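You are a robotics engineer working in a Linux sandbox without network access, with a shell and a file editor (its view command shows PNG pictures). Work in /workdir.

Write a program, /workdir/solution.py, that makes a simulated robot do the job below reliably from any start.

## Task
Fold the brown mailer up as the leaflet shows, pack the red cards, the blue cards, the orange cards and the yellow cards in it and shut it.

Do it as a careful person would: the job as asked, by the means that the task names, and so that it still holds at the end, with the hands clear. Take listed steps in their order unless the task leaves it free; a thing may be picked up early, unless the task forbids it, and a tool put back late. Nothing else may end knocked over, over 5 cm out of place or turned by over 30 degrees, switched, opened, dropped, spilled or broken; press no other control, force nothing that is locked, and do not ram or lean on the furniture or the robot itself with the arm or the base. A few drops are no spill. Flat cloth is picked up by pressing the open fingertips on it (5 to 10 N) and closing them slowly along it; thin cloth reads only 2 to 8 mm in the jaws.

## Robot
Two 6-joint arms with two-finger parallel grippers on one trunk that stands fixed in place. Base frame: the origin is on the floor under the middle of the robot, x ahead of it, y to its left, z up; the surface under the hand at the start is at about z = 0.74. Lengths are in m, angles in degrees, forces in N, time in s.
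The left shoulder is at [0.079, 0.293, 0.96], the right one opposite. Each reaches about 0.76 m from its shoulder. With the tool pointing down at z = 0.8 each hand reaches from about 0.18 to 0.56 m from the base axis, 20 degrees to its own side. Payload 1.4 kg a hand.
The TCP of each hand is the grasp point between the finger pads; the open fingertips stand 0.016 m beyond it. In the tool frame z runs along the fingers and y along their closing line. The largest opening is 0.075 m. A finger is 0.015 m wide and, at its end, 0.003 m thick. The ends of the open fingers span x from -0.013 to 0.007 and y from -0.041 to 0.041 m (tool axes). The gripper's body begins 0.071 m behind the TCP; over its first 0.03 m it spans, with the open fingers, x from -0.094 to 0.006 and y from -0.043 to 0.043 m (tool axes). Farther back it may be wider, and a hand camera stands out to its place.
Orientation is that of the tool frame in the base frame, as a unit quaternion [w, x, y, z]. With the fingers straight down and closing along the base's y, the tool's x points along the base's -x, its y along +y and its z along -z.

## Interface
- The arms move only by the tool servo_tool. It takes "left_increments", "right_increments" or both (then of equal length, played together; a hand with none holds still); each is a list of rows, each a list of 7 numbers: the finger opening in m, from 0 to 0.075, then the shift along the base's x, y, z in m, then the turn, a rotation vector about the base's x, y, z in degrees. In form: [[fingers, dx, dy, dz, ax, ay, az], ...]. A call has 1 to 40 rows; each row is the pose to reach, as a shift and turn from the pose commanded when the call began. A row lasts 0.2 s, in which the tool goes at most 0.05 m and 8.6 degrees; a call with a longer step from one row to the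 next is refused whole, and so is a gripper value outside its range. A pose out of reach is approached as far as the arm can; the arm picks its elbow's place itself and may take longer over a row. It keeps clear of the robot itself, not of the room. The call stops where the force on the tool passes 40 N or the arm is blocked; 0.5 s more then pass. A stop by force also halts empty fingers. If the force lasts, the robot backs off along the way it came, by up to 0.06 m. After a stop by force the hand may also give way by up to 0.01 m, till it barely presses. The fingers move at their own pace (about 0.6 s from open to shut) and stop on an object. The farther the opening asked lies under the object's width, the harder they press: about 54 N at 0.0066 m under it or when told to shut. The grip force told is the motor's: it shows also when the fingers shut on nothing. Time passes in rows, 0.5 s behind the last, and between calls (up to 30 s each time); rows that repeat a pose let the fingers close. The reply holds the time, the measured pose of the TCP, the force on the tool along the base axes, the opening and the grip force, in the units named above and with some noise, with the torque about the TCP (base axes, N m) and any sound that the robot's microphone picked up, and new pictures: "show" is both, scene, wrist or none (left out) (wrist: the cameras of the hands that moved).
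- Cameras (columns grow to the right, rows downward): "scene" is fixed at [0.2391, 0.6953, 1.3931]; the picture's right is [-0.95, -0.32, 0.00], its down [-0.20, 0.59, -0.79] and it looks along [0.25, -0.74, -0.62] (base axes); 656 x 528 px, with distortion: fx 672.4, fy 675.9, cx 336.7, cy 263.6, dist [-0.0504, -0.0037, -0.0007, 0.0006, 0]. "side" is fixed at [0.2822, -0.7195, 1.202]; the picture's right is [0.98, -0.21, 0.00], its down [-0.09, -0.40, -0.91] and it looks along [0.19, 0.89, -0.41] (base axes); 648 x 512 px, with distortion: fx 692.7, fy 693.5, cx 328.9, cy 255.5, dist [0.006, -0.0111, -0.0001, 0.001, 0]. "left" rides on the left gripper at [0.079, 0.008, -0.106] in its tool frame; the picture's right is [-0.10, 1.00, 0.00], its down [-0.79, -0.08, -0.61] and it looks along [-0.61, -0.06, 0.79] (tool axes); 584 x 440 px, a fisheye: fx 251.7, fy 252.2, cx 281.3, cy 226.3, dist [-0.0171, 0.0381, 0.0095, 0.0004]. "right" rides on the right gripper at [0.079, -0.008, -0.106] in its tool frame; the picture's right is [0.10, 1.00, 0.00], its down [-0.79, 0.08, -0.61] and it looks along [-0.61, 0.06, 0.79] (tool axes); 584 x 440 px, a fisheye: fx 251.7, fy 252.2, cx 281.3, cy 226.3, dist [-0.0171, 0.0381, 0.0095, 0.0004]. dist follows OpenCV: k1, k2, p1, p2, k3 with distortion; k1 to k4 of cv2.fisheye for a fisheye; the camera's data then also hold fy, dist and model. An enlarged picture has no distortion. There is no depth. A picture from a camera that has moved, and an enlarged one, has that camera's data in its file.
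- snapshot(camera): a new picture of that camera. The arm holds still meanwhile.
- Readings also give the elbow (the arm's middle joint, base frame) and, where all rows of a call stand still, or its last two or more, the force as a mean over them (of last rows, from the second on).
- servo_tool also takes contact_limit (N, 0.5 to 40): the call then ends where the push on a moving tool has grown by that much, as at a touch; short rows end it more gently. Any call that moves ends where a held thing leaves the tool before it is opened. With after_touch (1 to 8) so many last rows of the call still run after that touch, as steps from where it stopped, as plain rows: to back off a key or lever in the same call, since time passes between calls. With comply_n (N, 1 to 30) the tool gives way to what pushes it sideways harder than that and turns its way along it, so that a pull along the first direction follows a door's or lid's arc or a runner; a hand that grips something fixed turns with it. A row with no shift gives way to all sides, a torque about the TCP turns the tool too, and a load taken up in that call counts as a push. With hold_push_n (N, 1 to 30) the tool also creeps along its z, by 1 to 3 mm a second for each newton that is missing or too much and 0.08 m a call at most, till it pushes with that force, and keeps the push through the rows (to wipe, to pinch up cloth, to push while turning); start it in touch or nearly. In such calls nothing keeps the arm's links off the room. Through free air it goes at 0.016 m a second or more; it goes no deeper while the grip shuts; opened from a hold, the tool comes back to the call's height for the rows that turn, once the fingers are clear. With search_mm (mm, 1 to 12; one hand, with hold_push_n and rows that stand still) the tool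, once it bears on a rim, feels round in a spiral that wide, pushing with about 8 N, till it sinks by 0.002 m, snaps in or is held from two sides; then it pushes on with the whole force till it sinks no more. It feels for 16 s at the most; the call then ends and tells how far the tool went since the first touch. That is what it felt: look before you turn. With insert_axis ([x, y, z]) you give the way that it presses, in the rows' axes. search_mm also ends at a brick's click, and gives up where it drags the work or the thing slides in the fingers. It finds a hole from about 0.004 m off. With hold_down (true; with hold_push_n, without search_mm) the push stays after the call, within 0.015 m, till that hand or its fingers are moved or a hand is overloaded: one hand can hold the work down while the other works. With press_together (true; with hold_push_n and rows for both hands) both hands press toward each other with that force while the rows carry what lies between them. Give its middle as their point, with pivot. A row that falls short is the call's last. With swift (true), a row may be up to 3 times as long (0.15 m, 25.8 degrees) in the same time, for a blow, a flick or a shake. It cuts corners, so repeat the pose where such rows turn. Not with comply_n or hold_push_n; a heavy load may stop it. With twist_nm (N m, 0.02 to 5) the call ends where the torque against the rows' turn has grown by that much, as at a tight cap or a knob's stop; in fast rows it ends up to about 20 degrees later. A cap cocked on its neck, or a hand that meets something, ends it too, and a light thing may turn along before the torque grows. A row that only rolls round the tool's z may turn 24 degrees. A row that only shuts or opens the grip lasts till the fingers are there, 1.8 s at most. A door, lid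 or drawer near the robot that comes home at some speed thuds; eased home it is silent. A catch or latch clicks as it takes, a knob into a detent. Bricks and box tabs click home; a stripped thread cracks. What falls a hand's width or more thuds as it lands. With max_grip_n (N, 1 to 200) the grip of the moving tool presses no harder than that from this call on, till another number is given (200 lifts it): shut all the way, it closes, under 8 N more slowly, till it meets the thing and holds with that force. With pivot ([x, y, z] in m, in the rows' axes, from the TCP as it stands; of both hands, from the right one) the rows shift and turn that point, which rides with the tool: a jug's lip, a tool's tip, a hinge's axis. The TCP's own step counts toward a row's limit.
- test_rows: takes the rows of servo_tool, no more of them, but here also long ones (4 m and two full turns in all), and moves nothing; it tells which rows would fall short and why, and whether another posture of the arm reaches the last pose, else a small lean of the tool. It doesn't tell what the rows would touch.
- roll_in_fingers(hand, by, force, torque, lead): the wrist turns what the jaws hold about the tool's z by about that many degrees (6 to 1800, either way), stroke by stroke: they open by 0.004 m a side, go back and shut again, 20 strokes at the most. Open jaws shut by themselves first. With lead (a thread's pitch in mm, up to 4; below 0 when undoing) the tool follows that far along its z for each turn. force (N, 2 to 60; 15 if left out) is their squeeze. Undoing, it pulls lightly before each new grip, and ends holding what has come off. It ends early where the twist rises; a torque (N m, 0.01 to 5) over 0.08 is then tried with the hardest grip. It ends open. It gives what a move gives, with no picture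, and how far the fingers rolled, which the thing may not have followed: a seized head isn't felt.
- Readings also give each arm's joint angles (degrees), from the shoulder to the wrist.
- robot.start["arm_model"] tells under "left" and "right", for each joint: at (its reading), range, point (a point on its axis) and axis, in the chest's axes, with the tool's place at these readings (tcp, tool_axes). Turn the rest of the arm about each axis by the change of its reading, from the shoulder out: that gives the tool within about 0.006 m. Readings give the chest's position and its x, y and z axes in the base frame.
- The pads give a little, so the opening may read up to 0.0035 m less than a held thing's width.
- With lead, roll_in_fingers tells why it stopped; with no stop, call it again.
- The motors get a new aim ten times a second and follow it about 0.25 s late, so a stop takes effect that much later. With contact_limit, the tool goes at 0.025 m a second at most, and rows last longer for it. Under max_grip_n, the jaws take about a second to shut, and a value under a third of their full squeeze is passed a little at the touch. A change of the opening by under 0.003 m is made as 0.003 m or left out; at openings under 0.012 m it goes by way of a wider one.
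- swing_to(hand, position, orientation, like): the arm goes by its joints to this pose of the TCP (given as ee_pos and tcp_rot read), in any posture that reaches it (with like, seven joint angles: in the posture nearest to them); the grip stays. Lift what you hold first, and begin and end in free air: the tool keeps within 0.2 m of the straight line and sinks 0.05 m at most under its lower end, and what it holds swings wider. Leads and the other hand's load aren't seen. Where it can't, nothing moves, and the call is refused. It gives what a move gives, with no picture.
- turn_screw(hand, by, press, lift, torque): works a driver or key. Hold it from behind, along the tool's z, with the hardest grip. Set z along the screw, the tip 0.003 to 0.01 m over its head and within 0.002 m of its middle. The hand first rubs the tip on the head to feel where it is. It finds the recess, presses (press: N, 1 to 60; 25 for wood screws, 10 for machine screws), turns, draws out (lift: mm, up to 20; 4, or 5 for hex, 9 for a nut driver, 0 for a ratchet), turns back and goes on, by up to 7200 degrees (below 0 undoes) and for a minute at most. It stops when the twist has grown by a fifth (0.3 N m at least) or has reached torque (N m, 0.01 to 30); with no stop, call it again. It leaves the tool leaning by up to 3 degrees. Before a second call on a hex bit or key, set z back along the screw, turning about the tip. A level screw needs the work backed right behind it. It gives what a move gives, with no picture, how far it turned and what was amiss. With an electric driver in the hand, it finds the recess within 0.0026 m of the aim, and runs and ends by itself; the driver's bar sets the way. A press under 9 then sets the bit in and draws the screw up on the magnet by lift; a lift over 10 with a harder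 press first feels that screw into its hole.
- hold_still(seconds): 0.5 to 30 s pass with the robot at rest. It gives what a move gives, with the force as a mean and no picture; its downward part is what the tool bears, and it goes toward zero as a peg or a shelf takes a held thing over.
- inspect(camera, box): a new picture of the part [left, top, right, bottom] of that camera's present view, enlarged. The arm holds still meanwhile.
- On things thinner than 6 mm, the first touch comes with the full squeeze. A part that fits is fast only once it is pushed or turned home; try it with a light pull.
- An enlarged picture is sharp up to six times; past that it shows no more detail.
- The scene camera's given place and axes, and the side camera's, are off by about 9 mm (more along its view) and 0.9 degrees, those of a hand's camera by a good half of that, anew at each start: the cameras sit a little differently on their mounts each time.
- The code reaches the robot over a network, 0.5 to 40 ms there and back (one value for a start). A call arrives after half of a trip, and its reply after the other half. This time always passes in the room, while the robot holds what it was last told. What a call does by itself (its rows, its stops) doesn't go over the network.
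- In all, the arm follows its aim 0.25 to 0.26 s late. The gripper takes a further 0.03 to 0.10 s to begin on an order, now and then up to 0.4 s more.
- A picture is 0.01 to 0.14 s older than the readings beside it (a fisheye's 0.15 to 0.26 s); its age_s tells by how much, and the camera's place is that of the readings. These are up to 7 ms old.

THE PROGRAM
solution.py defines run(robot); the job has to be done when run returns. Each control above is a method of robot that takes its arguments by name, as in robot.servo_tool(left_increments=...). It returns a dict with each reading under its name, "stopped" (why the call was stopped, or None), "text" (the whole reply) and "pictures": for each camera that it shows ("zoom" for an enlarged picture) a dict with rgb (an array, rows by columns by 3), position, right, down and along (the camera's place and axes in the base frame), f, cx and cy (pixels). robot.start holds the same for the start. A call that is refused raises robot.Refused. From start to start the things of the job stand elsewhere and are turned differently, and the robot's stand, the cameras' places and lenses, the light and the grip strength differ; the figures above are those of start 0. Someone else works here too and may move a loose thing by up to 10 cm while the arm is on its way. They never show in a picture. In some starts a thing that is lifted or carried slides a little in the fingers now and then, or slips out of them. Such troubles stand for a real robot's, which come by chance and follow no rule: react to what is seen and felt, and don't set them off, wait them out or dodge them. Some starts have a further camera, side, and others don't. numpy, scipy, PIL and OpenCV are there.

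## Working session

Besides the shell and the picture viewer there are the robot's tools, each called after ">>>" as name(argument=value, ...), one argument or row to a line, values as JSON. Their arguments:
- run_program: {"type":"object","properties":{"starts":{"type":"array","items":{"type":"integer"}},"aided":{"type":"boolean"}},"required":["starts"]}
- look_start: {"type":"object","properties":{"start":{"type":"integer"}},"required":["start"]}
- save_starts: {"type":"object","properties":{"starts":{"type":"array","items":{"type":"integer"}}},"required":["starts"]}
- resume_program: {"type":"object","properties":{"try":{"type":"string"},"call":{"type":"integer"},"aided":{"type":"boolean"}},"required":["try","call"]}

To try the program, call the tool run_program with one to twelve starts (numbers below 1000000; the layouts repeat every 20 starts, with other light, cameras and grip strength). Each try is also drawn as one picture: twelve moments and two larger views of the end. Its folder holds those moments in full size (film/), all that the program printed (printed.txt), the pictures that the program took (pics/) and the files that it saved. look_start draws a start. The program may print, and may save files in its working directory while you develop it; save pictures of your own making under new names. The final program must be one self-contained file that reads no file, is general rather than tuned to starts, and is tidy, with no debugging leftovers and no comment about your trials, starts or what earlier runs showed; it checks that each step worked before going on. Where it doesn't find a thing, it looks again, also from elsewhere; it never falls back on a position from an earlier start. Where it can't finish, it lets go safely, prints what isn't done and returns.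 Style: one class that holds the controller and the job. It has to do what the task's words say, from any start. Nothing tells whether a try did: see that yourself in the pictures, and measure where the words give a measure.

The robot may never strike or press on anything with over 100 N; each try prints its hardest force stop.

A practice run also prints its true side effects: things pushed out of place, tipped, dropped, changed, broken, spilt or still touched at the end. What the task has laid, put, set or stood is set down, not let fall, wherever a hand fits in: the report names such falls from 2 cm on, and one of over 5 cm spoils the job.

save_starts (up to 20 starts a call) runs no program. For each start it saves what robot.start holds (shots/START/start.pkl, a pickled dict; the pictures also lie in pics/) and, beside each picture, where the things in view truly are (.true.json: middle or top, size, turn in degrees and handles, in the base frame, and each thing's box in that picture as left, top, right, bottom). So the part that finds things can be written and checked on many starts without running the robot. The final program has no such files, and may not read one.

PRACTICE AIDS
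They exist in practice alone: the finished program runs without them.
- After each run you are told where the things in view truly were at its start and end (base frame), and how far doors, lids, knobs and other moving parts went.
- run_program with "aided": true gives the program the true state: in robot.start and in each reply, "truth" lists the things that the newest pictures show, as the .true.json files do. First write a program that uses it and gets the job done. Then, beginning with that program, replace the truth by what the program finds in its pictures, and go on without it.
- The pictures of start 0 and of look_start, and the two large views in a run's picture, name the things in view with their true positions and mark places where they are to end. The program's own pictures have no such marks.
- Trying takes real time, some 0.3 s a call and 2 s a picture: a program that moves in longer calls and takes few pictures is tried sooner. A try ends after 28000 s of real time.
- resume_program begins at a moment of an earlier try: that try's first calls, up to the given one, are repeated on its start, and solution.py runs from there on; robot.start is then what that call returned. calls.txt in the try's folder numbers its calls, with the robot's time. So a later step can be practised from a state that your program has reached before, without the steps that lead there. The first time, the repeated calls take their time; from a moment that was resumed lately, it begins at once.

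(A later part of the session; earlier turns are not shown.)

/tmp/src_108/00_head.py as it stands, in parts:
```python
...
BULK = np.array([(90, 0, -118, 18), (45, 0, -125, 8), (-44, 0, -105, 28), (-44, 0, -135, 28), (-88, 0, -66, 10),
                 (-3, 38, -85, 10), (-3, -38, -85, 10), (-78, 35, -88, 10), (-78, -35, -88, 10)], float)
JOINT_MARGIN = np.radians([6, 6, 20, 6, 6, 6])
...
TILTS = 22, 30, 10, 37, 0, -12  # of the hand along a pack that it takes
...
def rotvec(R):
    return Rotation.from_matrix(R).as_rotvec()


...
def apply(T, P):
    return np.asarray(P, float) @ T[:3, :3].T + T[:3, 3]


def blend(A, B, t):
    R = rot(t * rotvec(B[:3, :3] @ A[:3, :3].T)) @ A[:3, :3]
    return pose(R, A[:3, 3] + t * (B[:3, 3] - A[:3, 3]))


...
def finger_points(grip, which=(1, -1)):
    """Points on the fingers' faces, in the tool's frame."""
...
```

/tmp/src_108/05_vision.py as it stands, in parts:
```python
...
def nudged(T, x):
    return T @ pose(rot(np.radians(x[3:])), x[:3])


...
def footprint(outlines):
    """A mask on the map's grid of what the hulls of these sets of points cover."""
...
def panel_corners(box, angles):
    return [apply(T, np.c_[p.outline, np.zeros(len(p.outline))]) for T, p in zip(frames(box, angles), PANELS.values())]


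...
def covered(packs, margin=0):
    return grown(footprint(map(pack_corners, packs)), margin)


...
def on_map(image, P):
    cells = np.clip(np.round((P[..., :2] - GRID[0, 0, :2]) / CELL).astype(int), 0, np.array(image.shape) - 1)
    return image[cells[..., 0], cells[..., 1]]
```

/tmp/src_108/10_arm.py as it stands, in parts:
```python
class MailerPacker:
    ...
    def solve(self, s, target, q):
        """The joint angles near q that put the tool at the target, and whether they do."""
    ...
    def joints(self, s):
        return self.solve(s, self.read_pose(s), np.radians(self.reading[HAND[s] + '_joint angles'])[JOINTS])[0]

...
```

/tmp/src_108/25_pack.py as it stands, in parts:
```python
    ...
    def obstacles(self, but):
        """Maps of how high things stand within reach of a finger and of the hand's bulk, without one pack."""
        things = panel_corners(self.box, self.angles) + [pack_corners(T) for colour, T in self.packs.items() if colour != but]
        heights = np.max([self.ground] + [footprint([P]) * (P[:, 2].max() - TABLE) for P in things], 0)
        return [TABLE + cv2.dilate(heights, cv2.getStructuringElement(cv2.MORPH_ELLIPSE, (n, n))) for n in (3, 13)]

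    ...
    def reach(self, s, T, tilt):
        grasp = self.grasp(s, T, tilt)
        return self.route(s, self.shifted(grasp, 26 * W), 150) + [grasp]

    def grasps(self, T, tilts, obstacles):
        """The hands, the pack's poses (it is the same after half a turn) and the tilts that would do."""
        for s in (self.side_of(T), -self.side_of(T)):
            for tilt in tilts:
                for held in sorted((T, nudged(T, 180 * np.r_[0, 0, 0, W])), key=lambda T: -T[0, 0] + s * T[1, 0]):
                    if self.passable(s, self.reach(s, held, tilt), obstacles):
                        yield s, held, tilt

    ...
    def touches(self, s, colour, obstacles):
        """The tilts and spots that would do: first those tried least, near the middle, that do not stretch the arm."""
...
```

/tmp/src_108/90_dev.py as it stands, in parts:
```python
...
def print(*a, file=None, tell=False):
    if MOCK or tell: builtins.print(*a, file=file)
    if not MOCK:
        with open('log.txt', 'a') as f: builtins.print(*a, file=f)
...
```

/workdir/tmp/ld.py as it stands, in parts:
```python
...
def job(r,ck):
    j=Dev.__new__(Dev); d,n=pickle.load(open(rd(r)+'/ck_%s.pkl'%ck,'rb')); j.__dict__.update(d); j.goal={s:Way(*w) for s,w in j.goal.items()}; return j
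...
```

```bash
cd /workdir && head -40 runs/108_start1029/log.txt | cut -c1-220; ls runs/108_start1029 runs/108_start1029/film; cat tmp/ld.py; cat tmp/pm.py; cat src/90_dev.py
```

```text
still 79.5
calibration [12, 11] 5.3
#58 look 0.84 [271.8 -24.9] 15.5  {}
== checkpoint cal call 58
shift yellow [ 483.  -207.3] [ 512. -208.] 0.0
pick yellow -1 22 [ 2.2 -0.1]
grasp 74 [0.6 0.  0.5]
opening 44.6
settle 3.9 2.4
settle 2.4 2.8
settle 2.8 2.3
settle 2.3 2.9
opening 44.6
settle 3.8 2.0
#78 look 0.84 [271.6 -24.8] 15.6  {}
shift orange [443.8 206.5] [512. 208.] 0.0
pick orange 1 22 [0.6 0.1]
grasp 74 [ 1.4 -0.4  0.4]
opening 44.6
settle 5.2 3.6
settle 3.6 5.3
settle 5.3 3.4
settle 3.4 1.2
opening 44.6
settle 3.9 3.5
#98 look 0.83 [271.8 -24.7] 15.5  {}
shift yellow [ 512.  -208.5] [ 512. -192.] 0.0
pick yellow -1 22 [1.1 0.7]
settle 3.6 4.2
settle 4.2 1.1
settle 3.1 3.8
settle 3.8 3.7
grasp 74 [2.6 1.1 2.5]
opening 44.6
settle 5.0 1.7
opening 44.6
settle 6.3 2.4
#120 look 0.83 [271.8 -24.8] 15.6  {}
shift yellow [ 512.2 -192.2] [ 616. -360.] 30.0
pick yellow -1 22 [ 1.2 -1.1]
runs/108_start1029:
calls.txt
ck_arr.pkl
ck_cal.pkl
ck_ears.pkl
ck_lid.pkl
ck_side1.pkl
ck_side2.pkl
ck_walls.pkl
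ck_wing.pkl
film
film.png
log.txt
log_000_start.pkl
log_053_tour.pkl
log_054_map.pkl
log_058_look.pkl
log_078_look.pkl
log_098_look.pkl
log_120_look.pkl
log_138_look.pkl
log_156_look.pkl
log_165_look.pkl
log_179_look.pkl
log_209_look.pkl
log_239_look.pkl
log_249_look.pkl
log_264_look.pkl
log_292_look.pkl
log_310_look.pkl
log_323_look.pkl
log_336_look.pkl
log_364_look.pkl
log_379_look.pkl
log_391_look.pkl
log_429_look.pkl
log_458_look.pkl
log_482_look.pkl
log_510_look.pkl
log_522_look.pkl
log_552_look.pkl
log_587_look.pkl
log_597_look.pkl
log_616_look.pkl
log_626_look.pkl
log_629_inside.pkl
log_656_look.pkl
log_676_look.pkl
log_679_inside.pkl
log_698_look.pkl
log_701_inside.pkl
log_720_look.pkl
log_723_inside.pkl
log_727_inside.pkl
log_754_look.pkl
log_757_inside.pkl
log_784_look.pkl
log_787_inside.pkl
log_814_look.pkl
log_817_inside.pkl
log_844_look.pkl
log_847_inside.pkl
log_874_look.pkl
moves.pkl
pics
printed.txt
solution.py

runs/108_start1029/film:
00_0s.png
01_63s.png
02_154s.png
03_257s.png
04_489s.png
05_664s.png
06_911s.png
07_1143s.png
08_1201s.png
09_1311s.png
10_1477s.png
11_1558s.png
"""helpers: load a job from a checkpoint"""
import sys,pickle,glob; sys.path.insert(0,'/workdir')
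import solution as S
from solution import *
import builtins; print=builtins.print
def rd(r): return glob.glob('/workdir/runs/%s'%r.replace('_','_start'))[0]
def job(r,ck):
    j=Dev.__new__(Dev); d,n=pickle.load(open(rd(r)+'/ck_%s.pkl'%ck,'rb')); j.__dict__.update(d); j.goal={s:Way(*w) for s,w in j.goal.items()}; return j
def logs(r,tag): return sorted(glob.glob(rd(r)+'/log_*_%s.pkl'%tag),key=lambda f:int(f.split('_')[-2]))
def ld(f): return pickle.load(open(f,'rb'))
def views_of(d): return [View(p,materials(p),e,pl) for p,e,pl in d[0]]
def pairs(r):
    num=lambda f:int(f.split('_')[-2]); T=logs(r,'truth')
    return [(f,t) for f in logs(r,'look') for t in T if 0<num(t)-num(f)<=2]
"""pm.py cols scale run:call ... : montage of zooms from several runs"""
import sys,glob; sys.path.insert(0,'/workdir/tmp'); from mont import mont
L=[a.split(':') for a in sys.argv[3:]]
mont([glob.glob('/workdir/runs/%s'%r.replace('_','_start'))[0]+'/z%s.jpg'%c for r,c in L],int(sys.argv[1]),'/workdir/tmp/m1.png',float(sys.argv[2]),sys.argv[3:])

import pickle, json, time, os
np.set_printoptions(precision=1, suppress=True, linewidth=170)
MOCK = False
import builtins
def print(*a, file=None, tell=False):
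    if MOCK or tell: builtins.print(*a, file=file)
    if not MOCK:
        with open('log.txt', 'a') as f: builtins.print(*a, file=f)
CFG = json.load(open('/workdir/src/cfg.json'))
NAMES = {'front wall': 'front', 'back wall': 'back', 'lid': 'lid', 'tuck flap': 'flap', 'lid flap': 'flap', 'flap': 'flap'}
for _s in HAND:
    for _a, _b in (('back ear', 'back ear'), ('front ear', 'front ear'), ('outer wall', 'outer'), ('wall top', 'top'), ('inner wall', 'inner'), ('lid wing', 'wing')):
        NAMES[HAND[_s] + ' ' + _a] = (_b, _s)
def short(n): return n if isinstance(n, str) else ''.join(w[0] for w in n[0].split()) + 'LR'[n[1] < 0]
class Proxy:
    def __init__(s, robot): s._r = robot; s.n = 0; s.start = robot.start; s.Refused = robot.Refused
    def __getattr__(s, name):
        f = getattr(s._r, name)
        def g(**kw):
            s.n += 1; r = f(**kw)
            odd = [l for l in r['text'].split('\n') if name == 'servo_tool' and not l.startswith(('t:', 'left_', 'right_', 'chest', 'left joints allow', 'right joints allow', 'stops so far'))]
            if odd: print('NOTE', s.n, [o[:230] for o in odd])
            F = [np.linalg.norm(r.get(h + '_wrist_force', 0)) for h in HAND.values()]
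            if max(F) > 32 and name == 'servo_tool':
                import traceback; print('FORCE', s.n, np.round(F), [x.name for x in traceback.extract_stack()[-6:-3]])
            far = [l for l in r['text'].split('\n') if l.startswith('stops so far')]
            if far and far != getattr(s, 'far', None): s.far = far; print('STOPS', s.n, name, far, r['stopped'])
            if name in ('servo_tool', 'hold_still') and not MOCK and hasattr(s, 'job'):
                import traceback
                with open('moves.pkl', 'ab') as h: pickle.dump((s.n, [x.name for x in traceback.extract_stack()[-7:-2]], {k: v for k, v in r.items() if k not in ('pictures', 'truth')}, dict(s.job.aim), dict(s.job.drive), {k: tuple(w) for k, w in s.job.goal.items()}, s.job.box), h)
            if name == 'hold_still' and hasattr(s, 'job'): s.job.reading = r
            return r
        return g
class Dev(MailerPacker):
    def dev_hook(self, *a): pass
    def trace(self, panel, a, f, off):
        true = ''
        if CFG.get('truth', 1) and not MOCK and len(self.traced) % 3 == 2 and CFG.get('trace'): self.peek(None, at=apply(panel_poses(self.angles)[panel], PANELS[panel].point), cams=('scene',)); true = '=%.0f' % self.fresh.get(panel, -99) + (',%.0f,%.0f' % tuple(self.fresh.get((k, panel[1]), -99) for k in ('top', 'inner')) if panel[0] == 'outer' else '')
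        self.traced.append('%.0f%s/%.1f(%.0f,%.0f)' % (a, true, f, *off[:2]))
    def bend(self, s, panel, *a, **k):
        self.traced = []; r = super().bend(s, panel, *a, **k)
        if not MOCK: print('  B', short(panel), ' '.join(self.traced))
        return r
    def load(self, s): return np.full(3, 1e-9) * 0 + [0, 0, 1e-9] if MOCK else super().load(s)
    def log(self, tag, data):
        if not MOCK: pickle.dump(data, open('log_%03d_%s.pkl' % (self.robot.n, tag), 'wb'))
    def set_gauge(self):
        if MOCK or not CFG.get('truth', 1): return
        self.peek(None); self.gauge = self.box @ inv(self.true_box); D = inv(self.true_box) @ self.box
        print('gauge', D[:3, 3], '%.1f' % np.degrees(rotvec(D[:3, :3])[2]), 'near', self.near[:2, 3])
    def calibrate(self):
        if MOCK: self.tour(); return []
        return super().calibrate()
    def survey(self, views):
        if MOCK:
            self.__dict__.update(pickle.load(open('/workdir/tmp/maps/%d.pkl' % self.robot._r.tag, 'rb'))); self.choose_stations(); self.ground[(self.ground == 60) & ~grown(self.table, -10)] = 0; self.ground[GRID[..., 0] < 175] = 125; return
        super().survey(views); self.set_gauge()
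        self.log('map', {k: getattr(self, k) for k in ('table', 'ground', 'near', 'far', 'packs', 'box')})
    def find_packs(self, *a):
        if MOCK:
            self.packs.update({c: T for c, T in getattr(self, 'mock_packs', {}).items() if c not in self.packs and c not in self.packed}); return True
        old = dict(self.packs); r = super().find_packs(*a)
        for c in old:
            if np.linalg.norm((old[c] - self.packs[c])[:2, 3]) > 10: print('WARN moved', c, old[c][:2, 3].round(), self.packs[c][:2, 3].round(), '#%d' % self.robot.n)
        return r
    def view(self, s):
        return View(None, None, None, None) if MOCK else super().view(s)
    def set_down(self, s, carry, down):
        if CFG.get('misplace') and len(down) == 2 and (len(self.packed) + int(self.first['left_ee_pos'][0] * 1e4)) % 6 == 0:
            v = self.place(down[0])[1]; print('WARN misplace', len(self.packed)); down = [down[0], self.shifted(down[1], 15 * np.sign(v) * V)]
        return super().set_down(s, carry, down)
    def holds_pack(self, s): return MOCK or super().holds_pack(s)
    def look(self, *creases, hands=HAND):
        if MOCK:
            self.mock_packs = {**getattr(self, 'mock_packs', {}), **self.packs}; return self.park(*hands)
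        super().look(*creases, hands=hands)
        if not CFG.get('truth', 1):
            return print('#%d look %.2f' % (self.robot.n, self.share), self.box[:2, 3], '%.1f' % np.degrees(rotvec(self.box[:3, :3])[2]), ' '.join('%s %.0f' % (short(k), self.angles[k]) for k in creases), '{%s}' % ' '.join(map(short, creases)))
        box, angles, packs = self.box, dict(self.angles), dict(self.packs); self.peek(None)
        for k in angles:
            if k not in self.fresh: self.true_angles[k] = angles[k]
        D = inv(self.gauge @ self.true_box) @ box; T = self.true_angles
        print('#%d look %.2f at' % (self.robot.n, self.share), box[:2, 3].round(), '%.0f' % np.degrees(rotvec(box[:3, :3])[2]), 'err', D[:2, 3], '%.1f' % np.degrees(rotvec(D[:3, :3])[2]),
              ' '.join('%s %.0f' % (short(k), T.get(k, 0)) + '(%+.0f)' % (angles[k] - T.get(k, 0)) * (k in self.fresh) for k in angles if k in creases or abs(angles[k] - T.get(k, 0)) > 5.5), '{%s}' % ' '.join(map(short, creases)))
        self.log('truth', (self.gauge @ self.true_box, dict(T), set(self.fresh), {c: self.seen.get(c + ' cards') for c in COLOURS}, self.gauge))
        if CFG.get('truth', 1) == 2: self.box = self.gauge @ self.true_box; self.angles = {k: T.get(k, 0) for k in angles}
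    def note(self, *a): print(*[np.round(x, 1) if isinstance(x, (float, np.ndarray)) else x for x in a])
    def zoom(self, cam, half=190, at=(30, 0, 45)):
        p = self.first['pictures'][cam]
        C = pose(np.stack([p['right'], p['down'], p['along']], 1), 1000 * np.array(p['position']))
        P = apply(inv(C) @ self.box, at); u = P[:2] / P[2] * p['f'] + [p['cx'], p['cy']]; r = half * p['f'] / P[2]; h, w = p['rgb'].shape[:2]
        out = self.robot.inspect(camera=cam, box=[int(max(0, u[0] - r)), int(max(0, u[1] - r * .8)), int(min(w, u[0] + r)), int(min(h, u[1] + r * .8))])
        if not MOCK: cv2.imwrite('z%d.jpg' % self.robot.n, out['pictures']['zoom']['rgb'][..., ::-1])
        return out
    def peek(self, tag, half=230, at=(50, 0, 45), cams=('scene', 'side')):
        if MOCK or not CFG.get('truth', 1): return
        A, seen = {}, {}
        for cam in cams:
            if cam not in self.first['pictures']: continue
            for t in self.zoom(cam, half, at).get('truth') or []:
                seen[t['name']] = t
                if 'now' in t: A[NAMES.get(t['name'][13:], t['name'])] = t['now']
        self.fresh = A; self.true_angles = {**getattr(self, 'true_angles', {}), **A}; self.seen = {**getattr(self, 'seen', {}), **seen}
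        m = seen.get('brown mailer'); where = ''
        if m:
            self.true_box = self.box_of(seen); D = inv(self.box) @ self.gauge @ self.true_box
            where = 'off %s %.1f tilt %s' % (D[:2, 3], np.degrees(rotvec(D[:3, :3])[2]), m['tilt'])
        old = getattr(self, 'told', {}); self.told = dict(self.true_angles)
        if tag: print('#%d t%.0f %s:' % (self.robot.n, self.reading['t'], tag), ' '.join('%s %.0f' % (short(k), v) for k, v in sorted(A.items(), key=lambda kv: short(kv[0])) if abs(v - old.get(k, 0)) > 2), where)
    def tell(self, tag, s):
        if MOCK or not CFG.get('truth', 1): return
        D = inv(self.box) @ self.gauge @ self.true_box
        print('   #%d %s:' % (self.robot.n, tag), ' '.join('%s %.0f' % (short(k), self.fresh[k]) for k in ('front', 'back', *((n, s) for n in ('front ear', 'back ear', 'outer', 'top', 'inner'))) if k in self.fresh), D[:2, 3].round(), '%.0f' % np.degrees(rotvec(D[:3, :3])[2]), 'tilt', self.seen['brown mailer']['tilt'])
    def tips(self, s, point=(0, 0, 8), r=95):
        p = self.first['pictures'][HAND[s]]; u = project(p, apply(inv(self.mount[s]), point))
        out = self.robot.inspect(camera=HAND[s], box=[int(u[0] - r), int(u[1] - r * .6), int(u[0] + r), int(u[1] + r * .6)])
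        cv2.imwrite('z%d.jpg' % self.robot.n, out['pictures']['zoom']['rgb'][..., ::-1]); return self.robot.n
    def wrench(self, s, point):
        q = self.joints(s); T, P, A = self.chain(s, q)
        torque = (self.solve(s, self.aim[s], q)[0] - self.drive[s][1] - q) / SERVO_GIVE
        J = np.c_[np.cross(A, apply(T, point) - P) / 1000, A]; w = np.linalg.lstsq(J, torque, rcond=1e-3)[0]
        true = self.stand @ self.chain(s, q + self.slack(s, q) - DRIVE_GIVE * torque)[0]
        return self.box[:3, :3].T @ w[:3], self.box[:3, :3].T @ w[3:], inv(self.box) @ true, np.degrees(q)
    def box_of(self, seen):
        m = seen['brown mailer']; P, Q = [[0, 0]], [m['centre'][:2]]
        for n, t in seen.items():
            k = NAMES.get(n[13:])
            if k and 'pivot' in t:
                pn = PANELS[k]; T = panel_poses(self.true_angles)[pn.parent]
                if pn.parent == 'base' or (pn.parent in ('back', ) and abs(self.true_angles.get('back', 0)) < 1 and k == 'lid') or k[0] == 'top': P.append(apply(T, pn.point)[:2]); Q.append(t['pivot'][:2])
        P, Q = np.array(P, float), 1000 * np.array(Q); yaw = np.radians(m['yaw'] + 90)
        if len(P) > 2:
            p, q = P - P.mean(0), Q - Q.mean(0); y2 = np.arctan2((p[:, 0] * q[:, 1] - p[:, 1] * q[:, 0]).sum(), (p * q).sum()); yaw += np.clip(y2 - yaw, -0.009, 0.009)
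        R = rot(yaw * W); return pose(R, [*(Q.mean(0) - R[:2, :2] @ P.mean(0)), 741.5])
    def checkpoint(self, name):
        if MOCK: return
        pickle.dump(({k: ({s: tuple(w) for s, w in v.items()} if k == 'goal' else tuple(v) if k == 'last_fit' else v) for k, v in self.__dict__.items() if k not in ('robot', 'dev_hook')}, self.robot.n), open('ck_%s.pkl' % name, 'wb'))
        print('== checkpoint', name, 'call', self.robot.n)
def run(robot):
    robot = Proxy(robot)
    if CFG.get('resume'):
        ck, (d, robot.n) = min(((c, pickle.load(open('/workdir/runs/%s/ck_%s.pkl' % (r, c), 'rb'))) for r, c in CFG['resume']), key=lambda x: abs(x[1][0]['reading']['t'] - robot.start['t']))
        CFG['steps'] = CFG['steps'][CFG['steps'].index('@' + ck) + 1:]
        job = Dev.__new__(Dev); job.__dict__.update(d); job.robot = robot; job.reading = robot.start; job.goal = {s: Way(*w) for s, w in job.goal.items()}
        job.last_fit = Fit(*d.get('last_fit', (0.5, job.box, dict(job.angles))))
        job.drags = d.get('drags', [])
        if 'edge' not in d: st = job.station; job.choose_stations(); job.station = st if st[0, 3] > 390 else job.near
    else:
        job = Dev(robot); job.first = robot.start; job.true_angles = {}
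        job.gauge = np.eye(4)
        if MOCK: job.box = job.box_of({t['name']: t for t in robot.start['truth']})
        job.log('start', robot.start)
    env = dict(globals(), j=job); robot.job = job
    for i, step in enumerate(CFG['steps']):
        if step.startswith('@'): job.checkpoint(step[1:])
        else:
            try: exec(open('/workdir/src/' + step[1:]).read() if step[0] == '<' else step, env)
            except Setback as e: print('SETBACK', robot.n, step, e, tell=True); break
            except Exception:
                import traceback; print('CRASH', robot.n, step, traceback.format_exc()[-600:], tell=True); break
    print('END call %d t %.0f' % (robot.n, job.reading['t']), tell=True)
```

```bash
cd /workdir && sed -n 40,75p runs/108_start1029/log.txt | cut -c1-200; cat > tmp/a1.py <<'E'
import sys; sys.path.insert(0,'tmp')
from ld import *
j=job('108_1029','side2')
img=np.zeros(j.table.shape+(3,),np.uint8); img[j.table]=(60,120,60); img[j.ground>0]=(200,200,200)
img[footprint(panel_corners(j.box,j.angles))>0]=(60,100,160)
for c,T in j.packs.items():
    img[covered([T])]={'red':(0,0,255),'blue':(255,0,0),'orange':(0,128,255),'yellow':(0,255,255)}[c]; print(c,T[:3,3],np.degrees(rotvec(T[:3,:3])))
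img=cv2.resize(img[::-1,::-1],None,fx=3,fy=3,interpolation=cv2.INTER_NEAREST)
a=cv2.imread('runs/108_start1029/film/08_1201s.png'); a=cv2.resize(a,(int(a.shape[1]*600/a.shape[0]),600))
cv2.imwrite('tmp/m1.png',np.hstack([img,a]))
E
python3 tmp/a1.py
```

```text
pick yellow -1 22 [ 1.2 -1.1]
settle 5.0 2.1
grasp 74 [-0.4  0.4  0.1]
opening 44.6
opening 44.6
settle 5.3 1.3
#138 look 0.84 [271.8 -24.7] 15.5  {}
shift blue [ 410.6 -220.3] [ 496. -240.] 30.0
pick blue -1 22 [2.3 3.1]
grasp 74 [ 1.4 -0.7  0.7]
opening 44.6
settle 3.7 0.8
opening 44.6
settle 5.9 4.9
settle 4.9 3.8
#156 look 0.84 [272.1 -24.5] 15.6  {}
#165 look 0.81 [276.    0.1] 3.7  {}
== checkpoint arr call 165
settle 3.2 2.1
settle 2.1 1.6
pinch 59.5 55.1 24.0
#179 look 0.83 [277.6   2. ] 3.7 wL 11 {wL}
  B wL 18/1.3(2,2) 22/2.9(2,3) 35/4.1(5,1) 78/3.4(7,-3) 93/2.9(4,3) 106/2.5(4,3) 116/2.8(4,2) 127/2.3(3,1) 135/2.0(3,1) 140/2.1(4,1) 143/2.1(4,0) 147/1.3(4,-0) 149/1.7(4,-0) 152/1.9(4,-0)
settle 4.8 2.1
#209 look 0.80 [277.8   1.8] 3.7 wL 98 {wL}
== checkpoint wing call 209
  B flap 25/0.2(1,-2) 31/1.3(-2,-2) 35/3.1(-4,-2) 38/5.2(-6,-2) 43/7.1(-7,-2) 50/8.5(-9,-3) 61/9.2(-10,-4) 78/9.3(-13,-4) 97/9.3(-19,-6) 113/9.3(-15,-4)
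#239 look 0.80 [280.7  -1.1] 4.1 flap 70 {flap}
#249 look 0.76 [278.4   3.2] 2.4  {}
settle 3.0 2.5
settle 2.5 2.7
settle 2.7 3.7
settle 3.7 1.0
pinch 59.8 55.4 27.3
#264 look 0.78 [280.3   1.2] 2.0 wR 11 {wR}
  B wR 20/0.9(2,-3) 22/2.5(3,-4) 30/3.8(3,-3) 54/4.3(6,-0) 86/2.8(5,-2) 96/3.3(5,-3) 107/3.7(4,-3) 121/3.1(1,-3) 132/3.3(1,-2) 140/2.9(0,-1) 145/2.9(1,-1) 149/2.8(1,-0) 155/2.3(1,0)
red [626.5 191.7 749. ] [ 0.   0.  57.1]
blue [ 488.8 -242.   749. ] [  -0.    -0.  -150.1]
orange [512.7 208.5 749. ] [ 0.   0.  -2.7]
yellow [ 621.3 -362.3  749. ] [  -0.    -0.  -151.1]
```

View /workdir/tmp/m1.png

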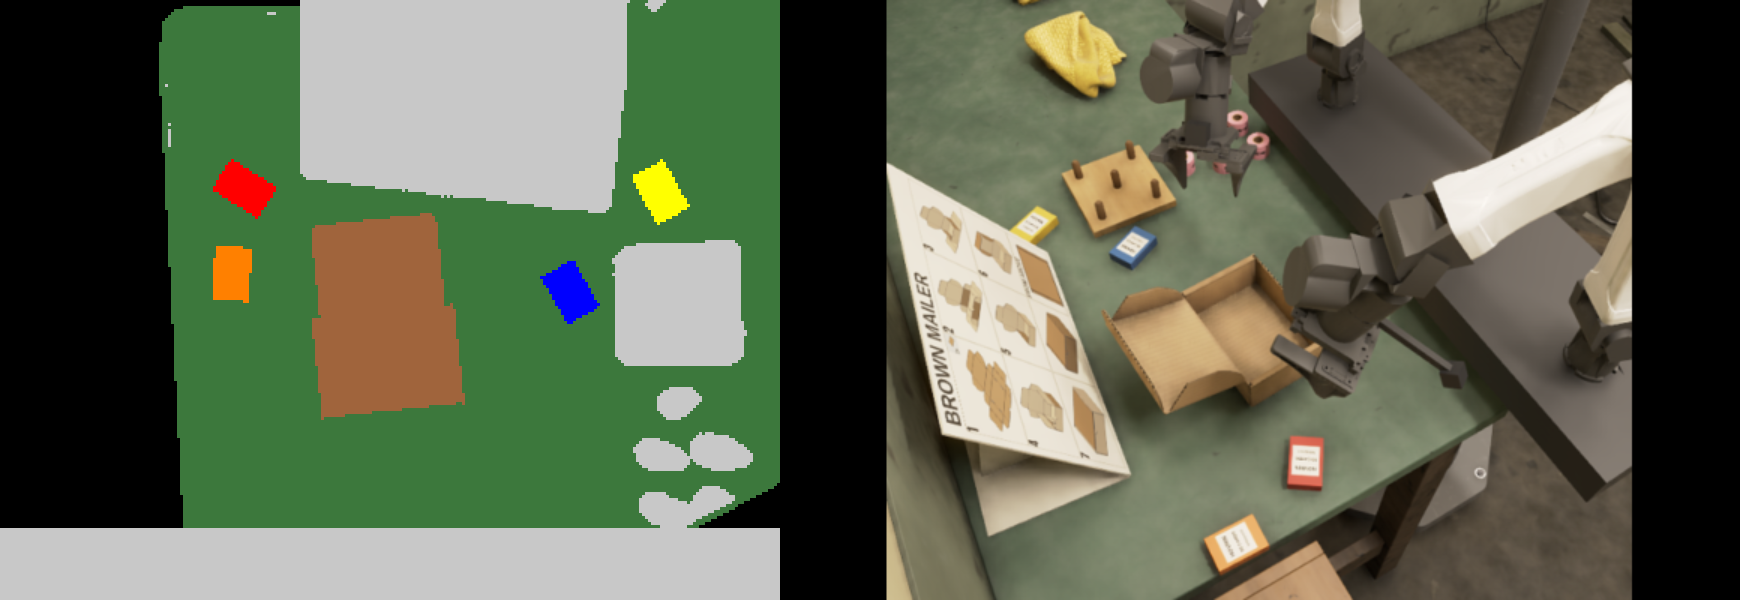

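```bash
cd /workdir && cat > tmp/a2.py <<'E'
import sys; sys.path.insert(0,'tmp')
from ld import *
j=job('108_1029','side2')
T=j.packs['yellow']; j.packs={'yellow':T}
ob=j.obstacles('yellow')
def why(self,s,ways,obstacles):
    poses = [blend(a.pose, b.pose, t) for a, b in zip([self.goal[s]] + ways, ways) for t in (1 / 3, 2 / 3, 1)]
    fingers = finger_points(ways[-1].grip)[::3]; out=[]
    f=min((apply(T,fingers)[:,2]-on_map(obstacles[0],apply(T,fingers))).min() for T in poses)
    b=min((apply(T,BULK[:,:3])[:,2]-BULK[:,3]-on_map(obstacles[1],apply(T,BULK[:,:3]))-5).min() for T in poses)
    q, (low, high) = self.joints(s), self.arm[s]['range'].T
    m=[]
    for T in poses:
        q, reached = self.solve(s, T, q)
        d=np.degrees(np.minimum(q - low, high - q) - JOINT_MARGIN)
        m.append('%d:%.0f'%(d.argmin(),d.min()) if reached else 'X')
    return round(f),round(b),' '.join(m)
for d in (0,5):
  for tilt in TILTS+(28,16):
    held=nudged(T,[-d,d*.4,0,0,0,180])
    print(d,tilt,why(j,-1,j.reach(-1,held,tilt),ob))
print(list((s,t) for s,h,t in j.grasps(T,TILTS,ob)))
print(j.touches(-1,'yellow',ob))
print(np.degrees(j.arm[-1]['range']))
E
python3 tmp/a2.py; grep -n 'def nudged' -A6 src/05_vision.py; cat tmp/plan.py
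```

```text
0 22 (-12, 13, '2:36 2:36 2:36 3:42 3:37 3:27 3:30 3:31 2:17 2:18 2:19 2:20')
0 30 (4, -7, '2:36 2:36 2:36 2:44 3:44 3:39 3:43 3:46 2:37 2:38 2:38 2:39')
0 10 (-57, -45, '2:36 2:36 2:36 3:37 3:26 3:6 3:5 X X X X X')
0 37 (3, -25, '2:36 2:36 2:36 2:41 3:50 3:49 3:54 3:58 2:49 2:50 2:50 2:50')
0 0 (-96, -125, '2:36 2:36 2:36 3:33 3:17 X X X X X X X')
0 -12 (-146, -174, '2:36 2:36 2:36 3:28 3:5 X X X X X X X')
0 28 (4, -2, '2:36 2:36 2:36 2:44 3:42 3:36 3:40 3:42 2:33 2:34 2:34 2:35')
0 16 (-34, -10, '2:36 2:36 2:36 3:40 3:31 3:17 3:19 2:15 X X X X')
5 22 (-20, 13, '2:36 2:36 2:36 3:42 3:36 3:26 3:29 2:29 2:11 2:12 2:13 2:14')
5 30 (4, -7, '2:36 2:36 2:36 2:44 3:43 3:38 3:42 3:45 2:34 2:35 2:35 2:36')
5 10 (-64, -53, '2:36 2:36 2:36 3:37 3:26 3:4 2:-5 X X X X X')
5 37 (3, -25, '2:36 2:36 2:36 2:41 3:50 3:49 3:54 2:56 2:47 2:47 2:48 2:48')
5 0 (-111, -132, '2:36 2:36 2:36 3:33 3:16 X X X X X X X')
5 -12 (-154, -190, '2:36 2:36 2:36 3:28 3:4 X X X X X X X')
5 28 (4, -2, '2:36 2:36 2:36 2:45 3:42 3:35 3:39 3:41 2:30 2:31 2:31 2:32')
5 16 (-42, -17, '2:36 2:36 2:36 3:40 3:31 3:16 3:18 2:8 X X X X')
[]
[((0, 25, 0), 3), ((-33, 20, 90), 3), ((-38, 0, 90), 3), ((-41, 0, 105), 3), ((41, 0, -75), 3), ((35, 22, -40), 3), ((38, 0, -45), 3), ((25, 25, 0), 3), ((0, 25, 0), -5), ((-33, 20, 90), -5), ((-38, 0, 90), -5), ((-41, 0, 105), -5), ((41, 0, -75), -5), ((35, 22, -40), -5), ((38, 0, -45), -5), ((25, 25, 0), -5), ((0, 25, 0), -12), ((25, 25, 0), -12), ((-33, 20, 90), -12), ((-38, 0, 90), -12), ((38, 0, -45), -12), ((41, 0, -75), -12), ((35, 22, -40), -12)]
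[[-148.  173.]
 [ -88.  118.]
 [   2.  175.]
 [ -88.   88.]
 [   2.  178.]
 [-118.  118.]]
132:def nudged(T, x):
133-    return T @ pose(rot(np.radians(x[3:])), x[:3])
134-
135-
136-def refine(views, box, angles, play, loose, reaches):
137-    """Fits the mailer's place, the crease angles in `loose` and the cameras' poses to the pictures' edges.
138-    `play` and `loose` tell how far each may be off; gives all three anew."""
"""plan.py layouts [seed0 seed1] [-p]: runs only the pack planner in the mock"""
import sys; A=sys.argv[1:]; sys.argv=['x']; sys.path.insert(0,'/workdir/dev')
import mock2; from mock2 import *
os.chdir('/workdir/tmp'); tiles=[]
class Fast(Mock):
    def servo_tool(m,**kw):
        m.n+=1; T0=dict(m.T); G["JOINT_LAG"][:]=1e-9
        for s,h in HAND.items():
            rows=kw.get(h+'_increments',[])
            for r in rows[2::3]+rows[-1:]:
                m.g[s]=r[0]; m.T[s]=pose(rot(np.radians(r[4:]))@T0[s][:3,:3],T0[s][:3,3]+1000*np.array(r[1:4])); m.q[s],ok=m.k.solve(s,m.T[s],m.q[s]); lim=m.k.arm[s]['range']; q=np.clip(m.q[s],lim[:,0]+[0,0,.2,0,0,0],lim[:,1])
                if not ok or np.abs(q-m.q[s]).max()>0:
                    f=sys._getframe(); w=[]
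                    while f: w+=['%s%d'%(f.f_code.co_name,f.f_lineno)]*(f.f_code.co_filename=='solution.py' and f.f_code.co_name not in('g','play','move')); f=f.f_back
                    t='IK:%s:j%d'%(w[0],np.abs(q-m.q[s]).argmax()+1)
                    if t not in story: story.append(t)
                    q[2]=max(q[2],.5); m.q[s]=q
        return m.reply()
def draw(j,tag):
    if '-p' not in A: return
    im=np.full(j.table.shape+(3,),255,np.uint8); im[j.table]=(200,235,200); im[j.ground>0]=(150,150,150)
    if len(j.locked)<10: b=j.busy(); im[b]=im[b]*np.array([1,.9,.9])
    im[footprint(panel_corners(j.box,j.angles))>0]=(90,130,170)
    for c,T in j.packs.items(): im[covered([T])]={'red':(0,0,255),'blue':(255,0,0),'orange':(0,140,255),'yellow':(0,210,210)}[c]
    im=cv2.resize(im[180::-1,::-1],None,fx=1.5,fy=1.5,interpolation=0); cv2.putText(im,tag,(3,14),0,.5,(0,0,0)); tiles.append(im)
story=[]
def note(self,*a):
    if a and isinstance(a[0],str) and a[0] in('shift','drag','left crowding'): story.append(a[0][0]+(a[1][0] if a[0][0]!='l' else 'C'+''.join(c[0] for c in a[1]))); draw(self,'%d %s'%(self.robot._r.tag,story[-1]))
G['Dev'].note=note
def disturb(j,rng):
    if rng is None or not j.packs: return
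    c=rng.choice(list(j.packs))
    for _ in range(200):
        a=rng.uniform(0,360); T=nudged(j.packs[c],[*rng.uniform(40,100)*turn(W,a)[0],0,0,rng.uniform(-90,90)]); m=covered([T],4)
        if j.table[m].all() and not (j.ground[m]>0).any() and not (m&covered([P for k,P in j.packs.items() if k!=c],4)).any() and not (m&(footprint(panel_corners(j.box,j.angles))>0)).any(): j.packs[c]=T; story.append('*'+c[0]); return
J=[0]
def stage(j,n):
    J[0]=j
    story.append('/')
    if n==1: j.box=j.station=j.far; j.angles.update({'back':80,'lid':-70,'flap':65,'front':85,**{(k,s):90 for s in HAND for k in('wing','front ear','back ear')}})
    if n==2: j.locked={k:90 for k in list(PANELS)[1:] if k not in('lid','flap') and k[0]!='wing'}; j.angles.update(j.locked)
    j.look()
G.update(stage=stage,disturb=disturb)
seeds=range(int(A[1]),int(A[2])) if len(A)>2 and A[1]!='-p' else [0]
for n in (range(20) if A[0]=='all' else A[0].split(',')):
  if ':' in str(n): n,k=n.split(':'); seeds=[int(k)]
  n=int(n)
  for seed in seeds:
    G['rng']=np.random.default_rng([n,seed]) if seed else None; S=['j.survey(0)','j.look()','j.arrange()','stage(j,1)','j.arrange()','stage(j,2)','j.pack_all()']
    S.insert(2 if seed%2 else 6,'disturb(j,rng)'); G['CFG'].clear(); G['CFG']['steps']=S; story.clear()
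    with contextlib.redirect_stdout(io.StringIO()) as o: G['run'](Fast(load(n),n))
    draw(J[0],'end')
    builtins.print(n,seed,' '.join(story),*[l for l in o.getvalue().split('\n') if l.startswith(('SETB','CRASH','  File')) or 'Error' in l],flush=True)
if tiles:
    tiles=tiles[:16]; tiles+=[tiles[0]*0]*(-len(tiles)%4); cv2.imwrite('m1.png',np.vstack([np.hstack(tiles[i:i+4]) for i in range(0,len(tiles),4)]))
```

```bash
cd /workdir && grep -l 'left the tool' runs/*/log.txt | wc -l; ls runs | wc -l; for f in $(grep -l 'left the tool' runs/{9*,10*}/log.txt); do echo $f; grep -B3 -A2 'left the tool' $f | cut -c1-200 | head -14; done | head -70; sed -n 200,272p src/05_vision.py
```

```text
55
200
runs/100_start49/log.txt
   #632 above: front 88 back 89 feR 89 beR 89 oR 86 tR 87 iR 35 [-2.  1.] -2 tilt 0
[ 32.5 -75.7  51.2] [-0.7 -1.1 -3.2] [-17.1 -67.7  15.9] 27.0 []
   #635 down: front 88 back 88 feR 90 beR 90 oR 89 tR 98 iR 62 [-2.  1.] -1 tilt 1
NOTE 636 ['stopped in row 6 (left hand): the held thing left the tool; the commanded pose is now the measured one']
[ 33.6 -77.   55.5] [-0.5  0.  -3.4] [-15.9 -87.2  15.9] 8.3 []
   #640 press 3: front 87 back 84 feR 90 beR 90 oR 90 tR 71 iR 109 [-3. -1.] -0 tilt 0
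--
   #681 above: front 88 back 88 feL 90 beL 90 oL 88 tL 98 iL 24 [-1.  0.] 0 tilt 0
[28.6 75.1 52.9] [ 0.2  1.  -3.8] [-18.7  65.5   8.5] 27.8 []
   #685 down: front 88 back 88 feL 90 beL 90 oL 89 tL 91 iL 70 [ 1. -1.] 1 tilt 0
NOTE 686 ['stopped in row 6 (right hand): the held thing left the tool; the commanded pose is now the measured one']
NOTE 687 ['heard: click, click']
[31.4 76.6 54.2] [-0.   0.1 -3.2] [-16.2  86.5   8.9] 8.5 ['click', 'click']
--
runs/100_start53/log.txt
settle 2.9 1.2
[26.5 76.5 51.4] [ 1.1 -0.5 -3.9] [-18.1  67.8  13.8] 27.4 []
   #616 down: front 88 back 88 feL 90 beL 90 oL 89 tL 98 iL 62 [2. 0.] 0 tilt 1
NOTE 617 ['stopped in row 6 (right hand): the held thing left the tool; the commanded pose is now the measured one']
[33.2 77.4 54.5] [-0.2 -0.4 -3.4] [-15.1  86.9  14.3] 8.5 []
   #621 press 3: front 88 back 88 feL 90 beL 90 oL 90 tL 72 iL 108 [4. 2.] 0 tilt 0
runs/100_start60/log.txt
settle 3.0 1.0
[ 32.6 -75.8  52.5] [-0.5 -1.  -3.5] [-18.9 -67.2  10.1] 27.4 []
   #649 down: front 86 back 86 feR 90 beR 90 oR 89 tR 96 iR 64 [1. 0.] -1 tilt 0
NOTE 650 ['stopped in row 6 (left hand): the held thing left the tool; the commanded pose is now the measured one']
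[ 33.8 -76.3  55.3] [-0.5 -0.3 -3.2] [-15.6 -86.5  11.1] 8.3 []
   #654 press 3: front 86 back 84 feR 90 beR 90 oR 90 tR 70 iR 110 [ 4. -1.] -1 tilt 0
--
   #693 above: front 88 back 88 feL 89 beL 89 oL 88 tL 98 iL 24 [1. 0.] -0 tilt 0
[28.  76.  51.8] [ 0.6  0.1 -3.8] [-17.5  67.   11.7] 27.4 []
   #696 down: front 88 back 88 feL 90 beL 90 oL 89 tL 98 iL 62 [ 1. -0.] 0 tilt 0
NOTE 697 ['stopped in row 6 (right hand): the held thing left the tool; the commanded pose is now the measured one']
NOTE 698 ['heard: click, click']
[32.9 77.2 54.3] [-0.1 -0.2 -3.3] [-15.6  86.5  10.3] 9.0 ['click', 'click']
runs/100_start67/log.txt
settle 3.9 1.5
[ 31.8 -76.2  51.2] [-0.  -0.5 -3.5] [-18.  -69.2  13.6] 26.6 []
   #578 down: front 86 back 86 feR 90 beR 90 oR 89 tR 97 iR 64 [-0.  0.] -1 tilt 0
NOTE 579 ['stopped in row 6 (left hand): the held thing left the tool; the commanded pose is now the measured one']
NOTE 580 ['stopped in row 2 (left hand): the held thing left the tool; the commanded pose is now the measured one']
NOTE 581 ['stopped in row 2 (left hand): the held thing left the tool; the commanded pose is now the measured one']
[ 33.  -77.1  54. ] [-0.1  0.1 -3.2] [-14.8 -89.4  13.7] 8.9 []
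   #585 press 3: front 85 back 84 feR 90 beR 90 oR 90 tR 70 iR 110 [ 2. -2.] -0 tilt 0
--
   #620 over: front 88 feL 89 beL 95 oL 87 tL 91 iL 30 [0. 1.] 0 tilt 0
[27.4 77.7 50.8] [  0.2  -0.6 -12.5] [-16.2  59.8  75.8] 44.8 []
   #623 above: front 88 back 88 feL 89 beL 90 oL 87 tL 93 iL 29 [0. 1.] 0 tilt 0
NOTE 625 ['stopped in row 14 (right hand): the held thing left the tool; the commanded pose is now the measured one']
[27.2 76.  52.5] [ 0.6  0.2 -4.1] [-18.   66.2   7.3] 28.1 []
runs/100_start72/log.txt
   #531 above: front 86 back 91 feR 89 beR 91 oR 87 tR 91 iR 29 [-1.  1.] -1 tilt 0
[ 30.8 -76.8  51.9] [ 0.4  0.  -3.8] [-17.7 -67.8  10.8] 27.8 []
   #534 down: front 86 back 86 feR 90 beR 90 oR 89 tR 96 iR 64 [-2.  1.] -1 tilt 0
NOTE 535 ['stopped in row 6 (left hand): the held thing left the tool; the commanded pose is now the measured one']
[ 31.8 -76.5  53.7] [ 0.2 -0.1 -3.1] [-15.4 -88.6  10.4] 8.4 []
   #539 press 3: front 84 back 84 feR 90 beR 90 oR 90 tR 70 iR 110 [ 1. -1.] -0 tilt 0
--
   #577 above: front 88 back 88 feL 89 beL 89 oL 88 tL 98 iL 24 [0. 1.] 0 tilt 0
[28.3 75.7 50. ] [ 0.3  0.7 -3.2] [-18.4  68.1  14.1] 26.7 []
   #581 down: front 88 back 88 feL 90 beL 90 oL 89 tL 98 iL 63 [1. 1.] 1 tilt 0
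NOTE 582 ['stopped in row 6 (right hand): the held thing left the tool; the commanded pose is now the measured one']
NOTE 583 ['heard: click, click']
[32.6 76.5 53.2] [-0.6  0.6 -2.7] [-16.6  86.7  11.4] 9.0 ['click', 'click']
runs/100_start77/log.txt
#151 t222 held: flap 27 off [ 3.2 -1. ] 0.0 tilt 0
  B flap 24/0.2(-1,-1) 30/1.2(-3,-2) 32/2.9(-5,-2) 35/4.8(-7,-2) 38/6.8(-7,-2) 43/8.6(-7,-2) 51/10.0(-9,-2) 66/10.3(-11,-2) 77/11.8(-14,-5) 87/13.4(-18,-8) 95/15.0(-19,-10)
#166 t234 pressed: flap 68 off [-1.3  8.9] -2.9 tilt 0
NOTE 168 ['stopped in row 5 (right hand): the held thing left the tool; the commanded pose is now the measured one']
    for angle in turns:
        turned, scores = nudged(box, [0, 0, 0, 0, 0, angle]), 0
        for view, image in zip(views, seen):
            eye, corners = view.eye[:3, 3], panel_corners(turned, angles)
            shape = footprint([eye + (P - eye) * (eye[2] - TABLE - 2) / np.maximum(eye[2] - P[:, 2:], 30) for P in corners])
            template = 0.4 * shape + 0.6 * (shape > grown(shape, -28)) - (grown(shape, 28) > shape)
            scores = scores + cv2.matchTemplate(image, np.float32(template), cv2.TM_CCORR)
        if scores.max() > best[0]:
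            shift = CELL * (np.array(np.unravel_index(scores.argmax(), scores.shape)) - n)
            best = scores.max(), pose(np.eye(3), [*shift, 0]) @ turned
    return best[1]


def family(name):
    """The numbers of a panel and of all that hang on it."""
    return [list(PANELS).index(name)] + [i for child, p in PANELS.items() if p.parent == name for i in family(child)]


def scan_crease(views, box, angles, name):
    """The angle of a crease at which the pictures show its panels' edges best. The front wall and its
    flat ears are seen on edge, so there it counts for more if an edge is missing."""
    expected, doubt = angles.get(name, 0), 1.5 if name[0] == 'front ear' else 1
    tried = np.arange(min(expected - 45, -10), min(expected + 46, 96 if name == 'front' else 121), 2.5)
    evidence = (support(views, box, {**angles, name: a}, 2, panels=family(name)) for a in tried)
    return tried[np.argmax([np.minimum(e, doubt * e).sum() for e in evidence] - 0.03 * np.abs(tried - expected))]


def pack_corners(T):
    return apply(T, PACK * [(x, y, z) for z in (1, -1) for x, y in ((1, 1), (1, -1), (-1, -1), (-1, 1))])


def covered(packs, margin=0):
    return grown(footprint(map(pack_corners, packs)), margin)


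def pack_pixels(views, colour, T):
    """Of the pixels that a pack at that pose covers: how many have its colour, its label's, and a wrong one."""
    counts = np.zeros(3)
    for view in views:
        hull = cv2.convexHull(np.float32(pixels(view, pack_corners(T))))[:, 0]
        low = np.maximum(np.int32(hull.min(0)) - 2, 0)
        window = np.s_[low[1]:max(0, int(hull[:, 1].max()) + 3), low[0]:max(0, int(hull[:, 0].max()) + 3)]
        part = {name: image[window] for name, image in view.maps.items()}
        wrong = 0.3 * part['card'] + sum(part[name] for name in ('table', *COLOURS) if name != colour)
        if wrong.size:
            mask = cv2.fillConvexPoly(np.zeros(wrong.shape, np.uint8), np.int32(16 * (hull - low)), 255, cv2.LINE_AA, 4) / 255
            counts += [(mask * image).sum() for image in (part[colour], part['paper'], wrong)]
    return counts


def find_pack(views, colour, where):
    """The pose of the pack of that colour that lies flat within a mask of the map, or None."""
    tint, label = (sum(from_above(view, name, 18) for view in views) for name in (colour, 'paper'))
    tint, label = cv2.GaussianBlur(tint, (0, 0), 4), cv2.GaussianBlur(label, (0, 0), 2.5)
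    likely = where * (0.4 * tint + np.minimum(tint, label))
    spot = GRID[np.unravel_index(likely.argmax(), likely.shape)] + PACK[2] * W

    def at(x):
        return pose(turn(W, 2 * x[2]), spot + [x[0], x[1], 0])

    fits = [minimize(lambda x: pack_pixels(views, colour, at(x)) @ (-1, -0.7, 1), start, method='Nelder-Mead',
                     options=dict(initial_simplex=start + np.r_[np.zeros((1, 3)), 7 * np.eye(3)], xatol=0.2, fatol=2))
            for start in np.outer([0, 30, 60], W)]
    T = at(min(fits, key=lambda fit: fit.fun).x)
    tint, label, wrong = pack_pixels(views, colour, T)
    return T if tint > max(100, 1.2 * wrong, 0.4 * label) else None


def on_map(image, P):
    cells = np.clip(np.round((P[..., :2] - GRID[0, 0, :2]) / CELL).astype(int), 0, np.array(image.shape) - 1)
    return image[cells[..., 0], cells[..., 1]]

grep: runs/9*/log.txt: No such file or directory
```

```bash
cd /workdir && sed -n '/checkpoint lid/,$p' runs/108_start1032/log.txt | cut -c1-200; for f in runs/10[28]_start*/log.txt; do echo $f $(sed -n '/checkpoint lid/,/B front/p' $f | grep 'pinch\|{front}\|STOPP' | sed 's/#[0-9]* look [0-9.]* //; s/{front}//' | tr '\n' ' ' | cut -c1-200); done
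```

```text
== checkpoint lid call 262
#275 look 0.84 [337.5  67.8] -0.4  {}
wing grip 2.0
#293 look 0.74 [380.4  67.9] -0.3 back 74 lid -72 beL -3 beR -4 {back lid beL beR}
#306 look 0.75 [396.7  68.1] 0.3  {}
settle 2.2 1.2
pinch 74.5 19.4 5.3
settle 3.8 1.4
#319 look 0.75 [395.6  68.7] 0.3 front 1 {front}
pinch 72.4 18.4 4.6
#331 look 0.75 [394.4  68.7] 0.1 front 1 {front}
pinch 70.4 19.0 5.1
#344 look 0.75 [393.8  68.9] 0.1 front 1 {front}
settle 2.7 2.0
settle 2.0 2.2
settle 2.2 1.1
pinch 70.0 19.0 5.1
settle 3.8 2.7
#360 look 0.75 [393.6  69. ] 0.2 front 1 {front}
pinch 68.3 20.1 5.8
#373 look 0.75 [392.6  68.7] 0.2 front 1 {front}
SETBACK 373 j.crease_walls() a panel does not come off the table
END call 373 t 673
runs/102_start101/log.txt pinch 65.3 60.5 31.4 [381.5 -8.4] -0.6 front 16 pinch 62.9 52.3 29.2 [380.6 -8.7] -0.6 front 24
runs/102_start103/log.txt STOPPED stopped in row 5 (right hand): the force on the tool passed its limit at 40 N (the readings are from after the stop); the commanded pose is now the measured one pinch 65.3 60.8 31.9 [388.8 -48
runs/102_start107/log.txt pinch 61.6 53.9 27.6 [382.4 -22.4] -0.3 front 11 pinch 60.4 53.1 28.2 [381.2 -22.7] -0.4 front 20
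runs/102_start112/log.txt pinch 66.1 62.1 28.8 [384.9 69.4] -0.5 front 16 pinch 62.5 50.8 25.5 [388.3 69.5] 0.1 front 25
runs/102_start113/log.txt
runs/102_start114/log.txt pinch 62.4 54.0 26.8 [406.3 -6.2] 0.7 front 10 pinch 59.8 53.6 27.7 [405.9 -6.6] 0.8 front 19
runs/102_start115/log.txt pinch 65.3 61.4 32.0 [383.3 78.9] 0.3 front 16 pinch 61.2 55.2 30.1 [380.2 78.5] 0.2 front 25
runs/102_start116/log.txt pinch 62.9 53.9 30.0 [384. -51.7] -0.3 front 11 pinch 60.5 53.3 30.0 [381.9 -52. ] -0.4 front 21
runs/102_start117/log.txt pinch 65.3 61.8 32.3 [382.4 80.9] -0.7 front 15 pinch 61.6 54.3 30.7 [381.6 81. ] -0.7 front 27
runs/102_start118/log.txt pinch 63.9 54.3 27.8 [398.5 -53.2] -0.2 front 10 pinch 61.5 53.4 28.4 [397.1 -53.4] -0.2 front 19
runs/102_start119/log.txt pinch 64.9 54.1 27.6 [400. 36.9] 0.8 front 12 pinch 61.2 53.4 28.4 [397.5 36.6] 0.7 front 21
runs/102_start121/log.txt pinch 62.9 54.2 28.7 [382.1 -6.3] -0.7 front 11 pinch 62.3 53.3 28.9 [381. -6.6] -0.8 front 20
runs/108_start1000/log.txt pinch 64.3 60.6 31.7 [382.9 40.9] -0.3 front 14 pinch 61.4 53.0 29.9 [382.6 40.9] -0.2 front 24
runs/108_start1005/log.txt pinch 63.6 54.0 28.7 [386.5 -14.5] -0.5 front 11 pinch 63.4 53.0 29.7 [386.4 -15.1] -0.5 front 21
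runs/108_start1019/log.txt pinch 65.1 54.0 28.3 [384.6 37.6] -0.0 front 12 pinch 62.2 53.3 28.3 [384. 37.4] 0.2 front 21
runs/108_start1029/log.txt pinch 64.2 54.2 31.4 [387.2 3. ] 0.3 front 11 pinch 61.6 53.4 32.7 [385.4 2.7] 0.2 front 21
runs/108_start1032/log.txt pinch 74.5 19.4 5.3 [395.6 68.7] 0.3 front 1 pinch 72.4 18.4 4.6 [394.4 68.7] 0.1 front 1 pinch 70.4 19.0 5.1 [393.8 68.9] 0.1 front 1 pinch 70.0 19.0 5.1 [393.6 69. ] 0.2 front 1 pinch 68.3 2
runs/108_start1033/log.txt pinch 62.9 54.3 28.4 [382.4 44.5] 0.6 front 12 pinch 62.9 53.4 29.1 [381.2 44.1] 0.6 front 20
runs/108_start1034/log.txt pinch 62.4 54.4 27.2 [402.1 -8.7] -0.2 front 11 pinch 61.2 53.2 27.7 [401.2 -8.8] -0.1 front 20
runs/108_start1050/log.txt pinch 61.9 54.4 29.0 [380.6 78.9] 0.1 front 11 pinch 60.9 53.6 29.5 [397.8 79.8] -0.3 front 20
runs/108_start1061/log.txt pinch 64.3 59.5 31.1 [382.2 -6.7] -1.1 front 16 pinch 60.9 52.1 29.5 [380.9 -6.3] -1.0 front 24
runs/108_start1062/log.txt pinch 63.7 54.4 29.7 [381.6 -49.3] -1.2 front 12 pinch 61.8 53.4 29.8 [382.7 -49. ] -0.9 front 20
runs/108_start1077/log.txt pinch 64.4 54.2 29.0 [398.4 80.8] -0.9 front 11 pinch 64.4 52.8 29.2 [398.8 80.8] -0.9 front 24
runs/108_start113/log.txt pinch 64.0 54.0 28.5 [399.4 52. ] -1.2 front 10 pinch 61.3 53.7 29.5 [397.5 52. ] -1.2 front 20
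```

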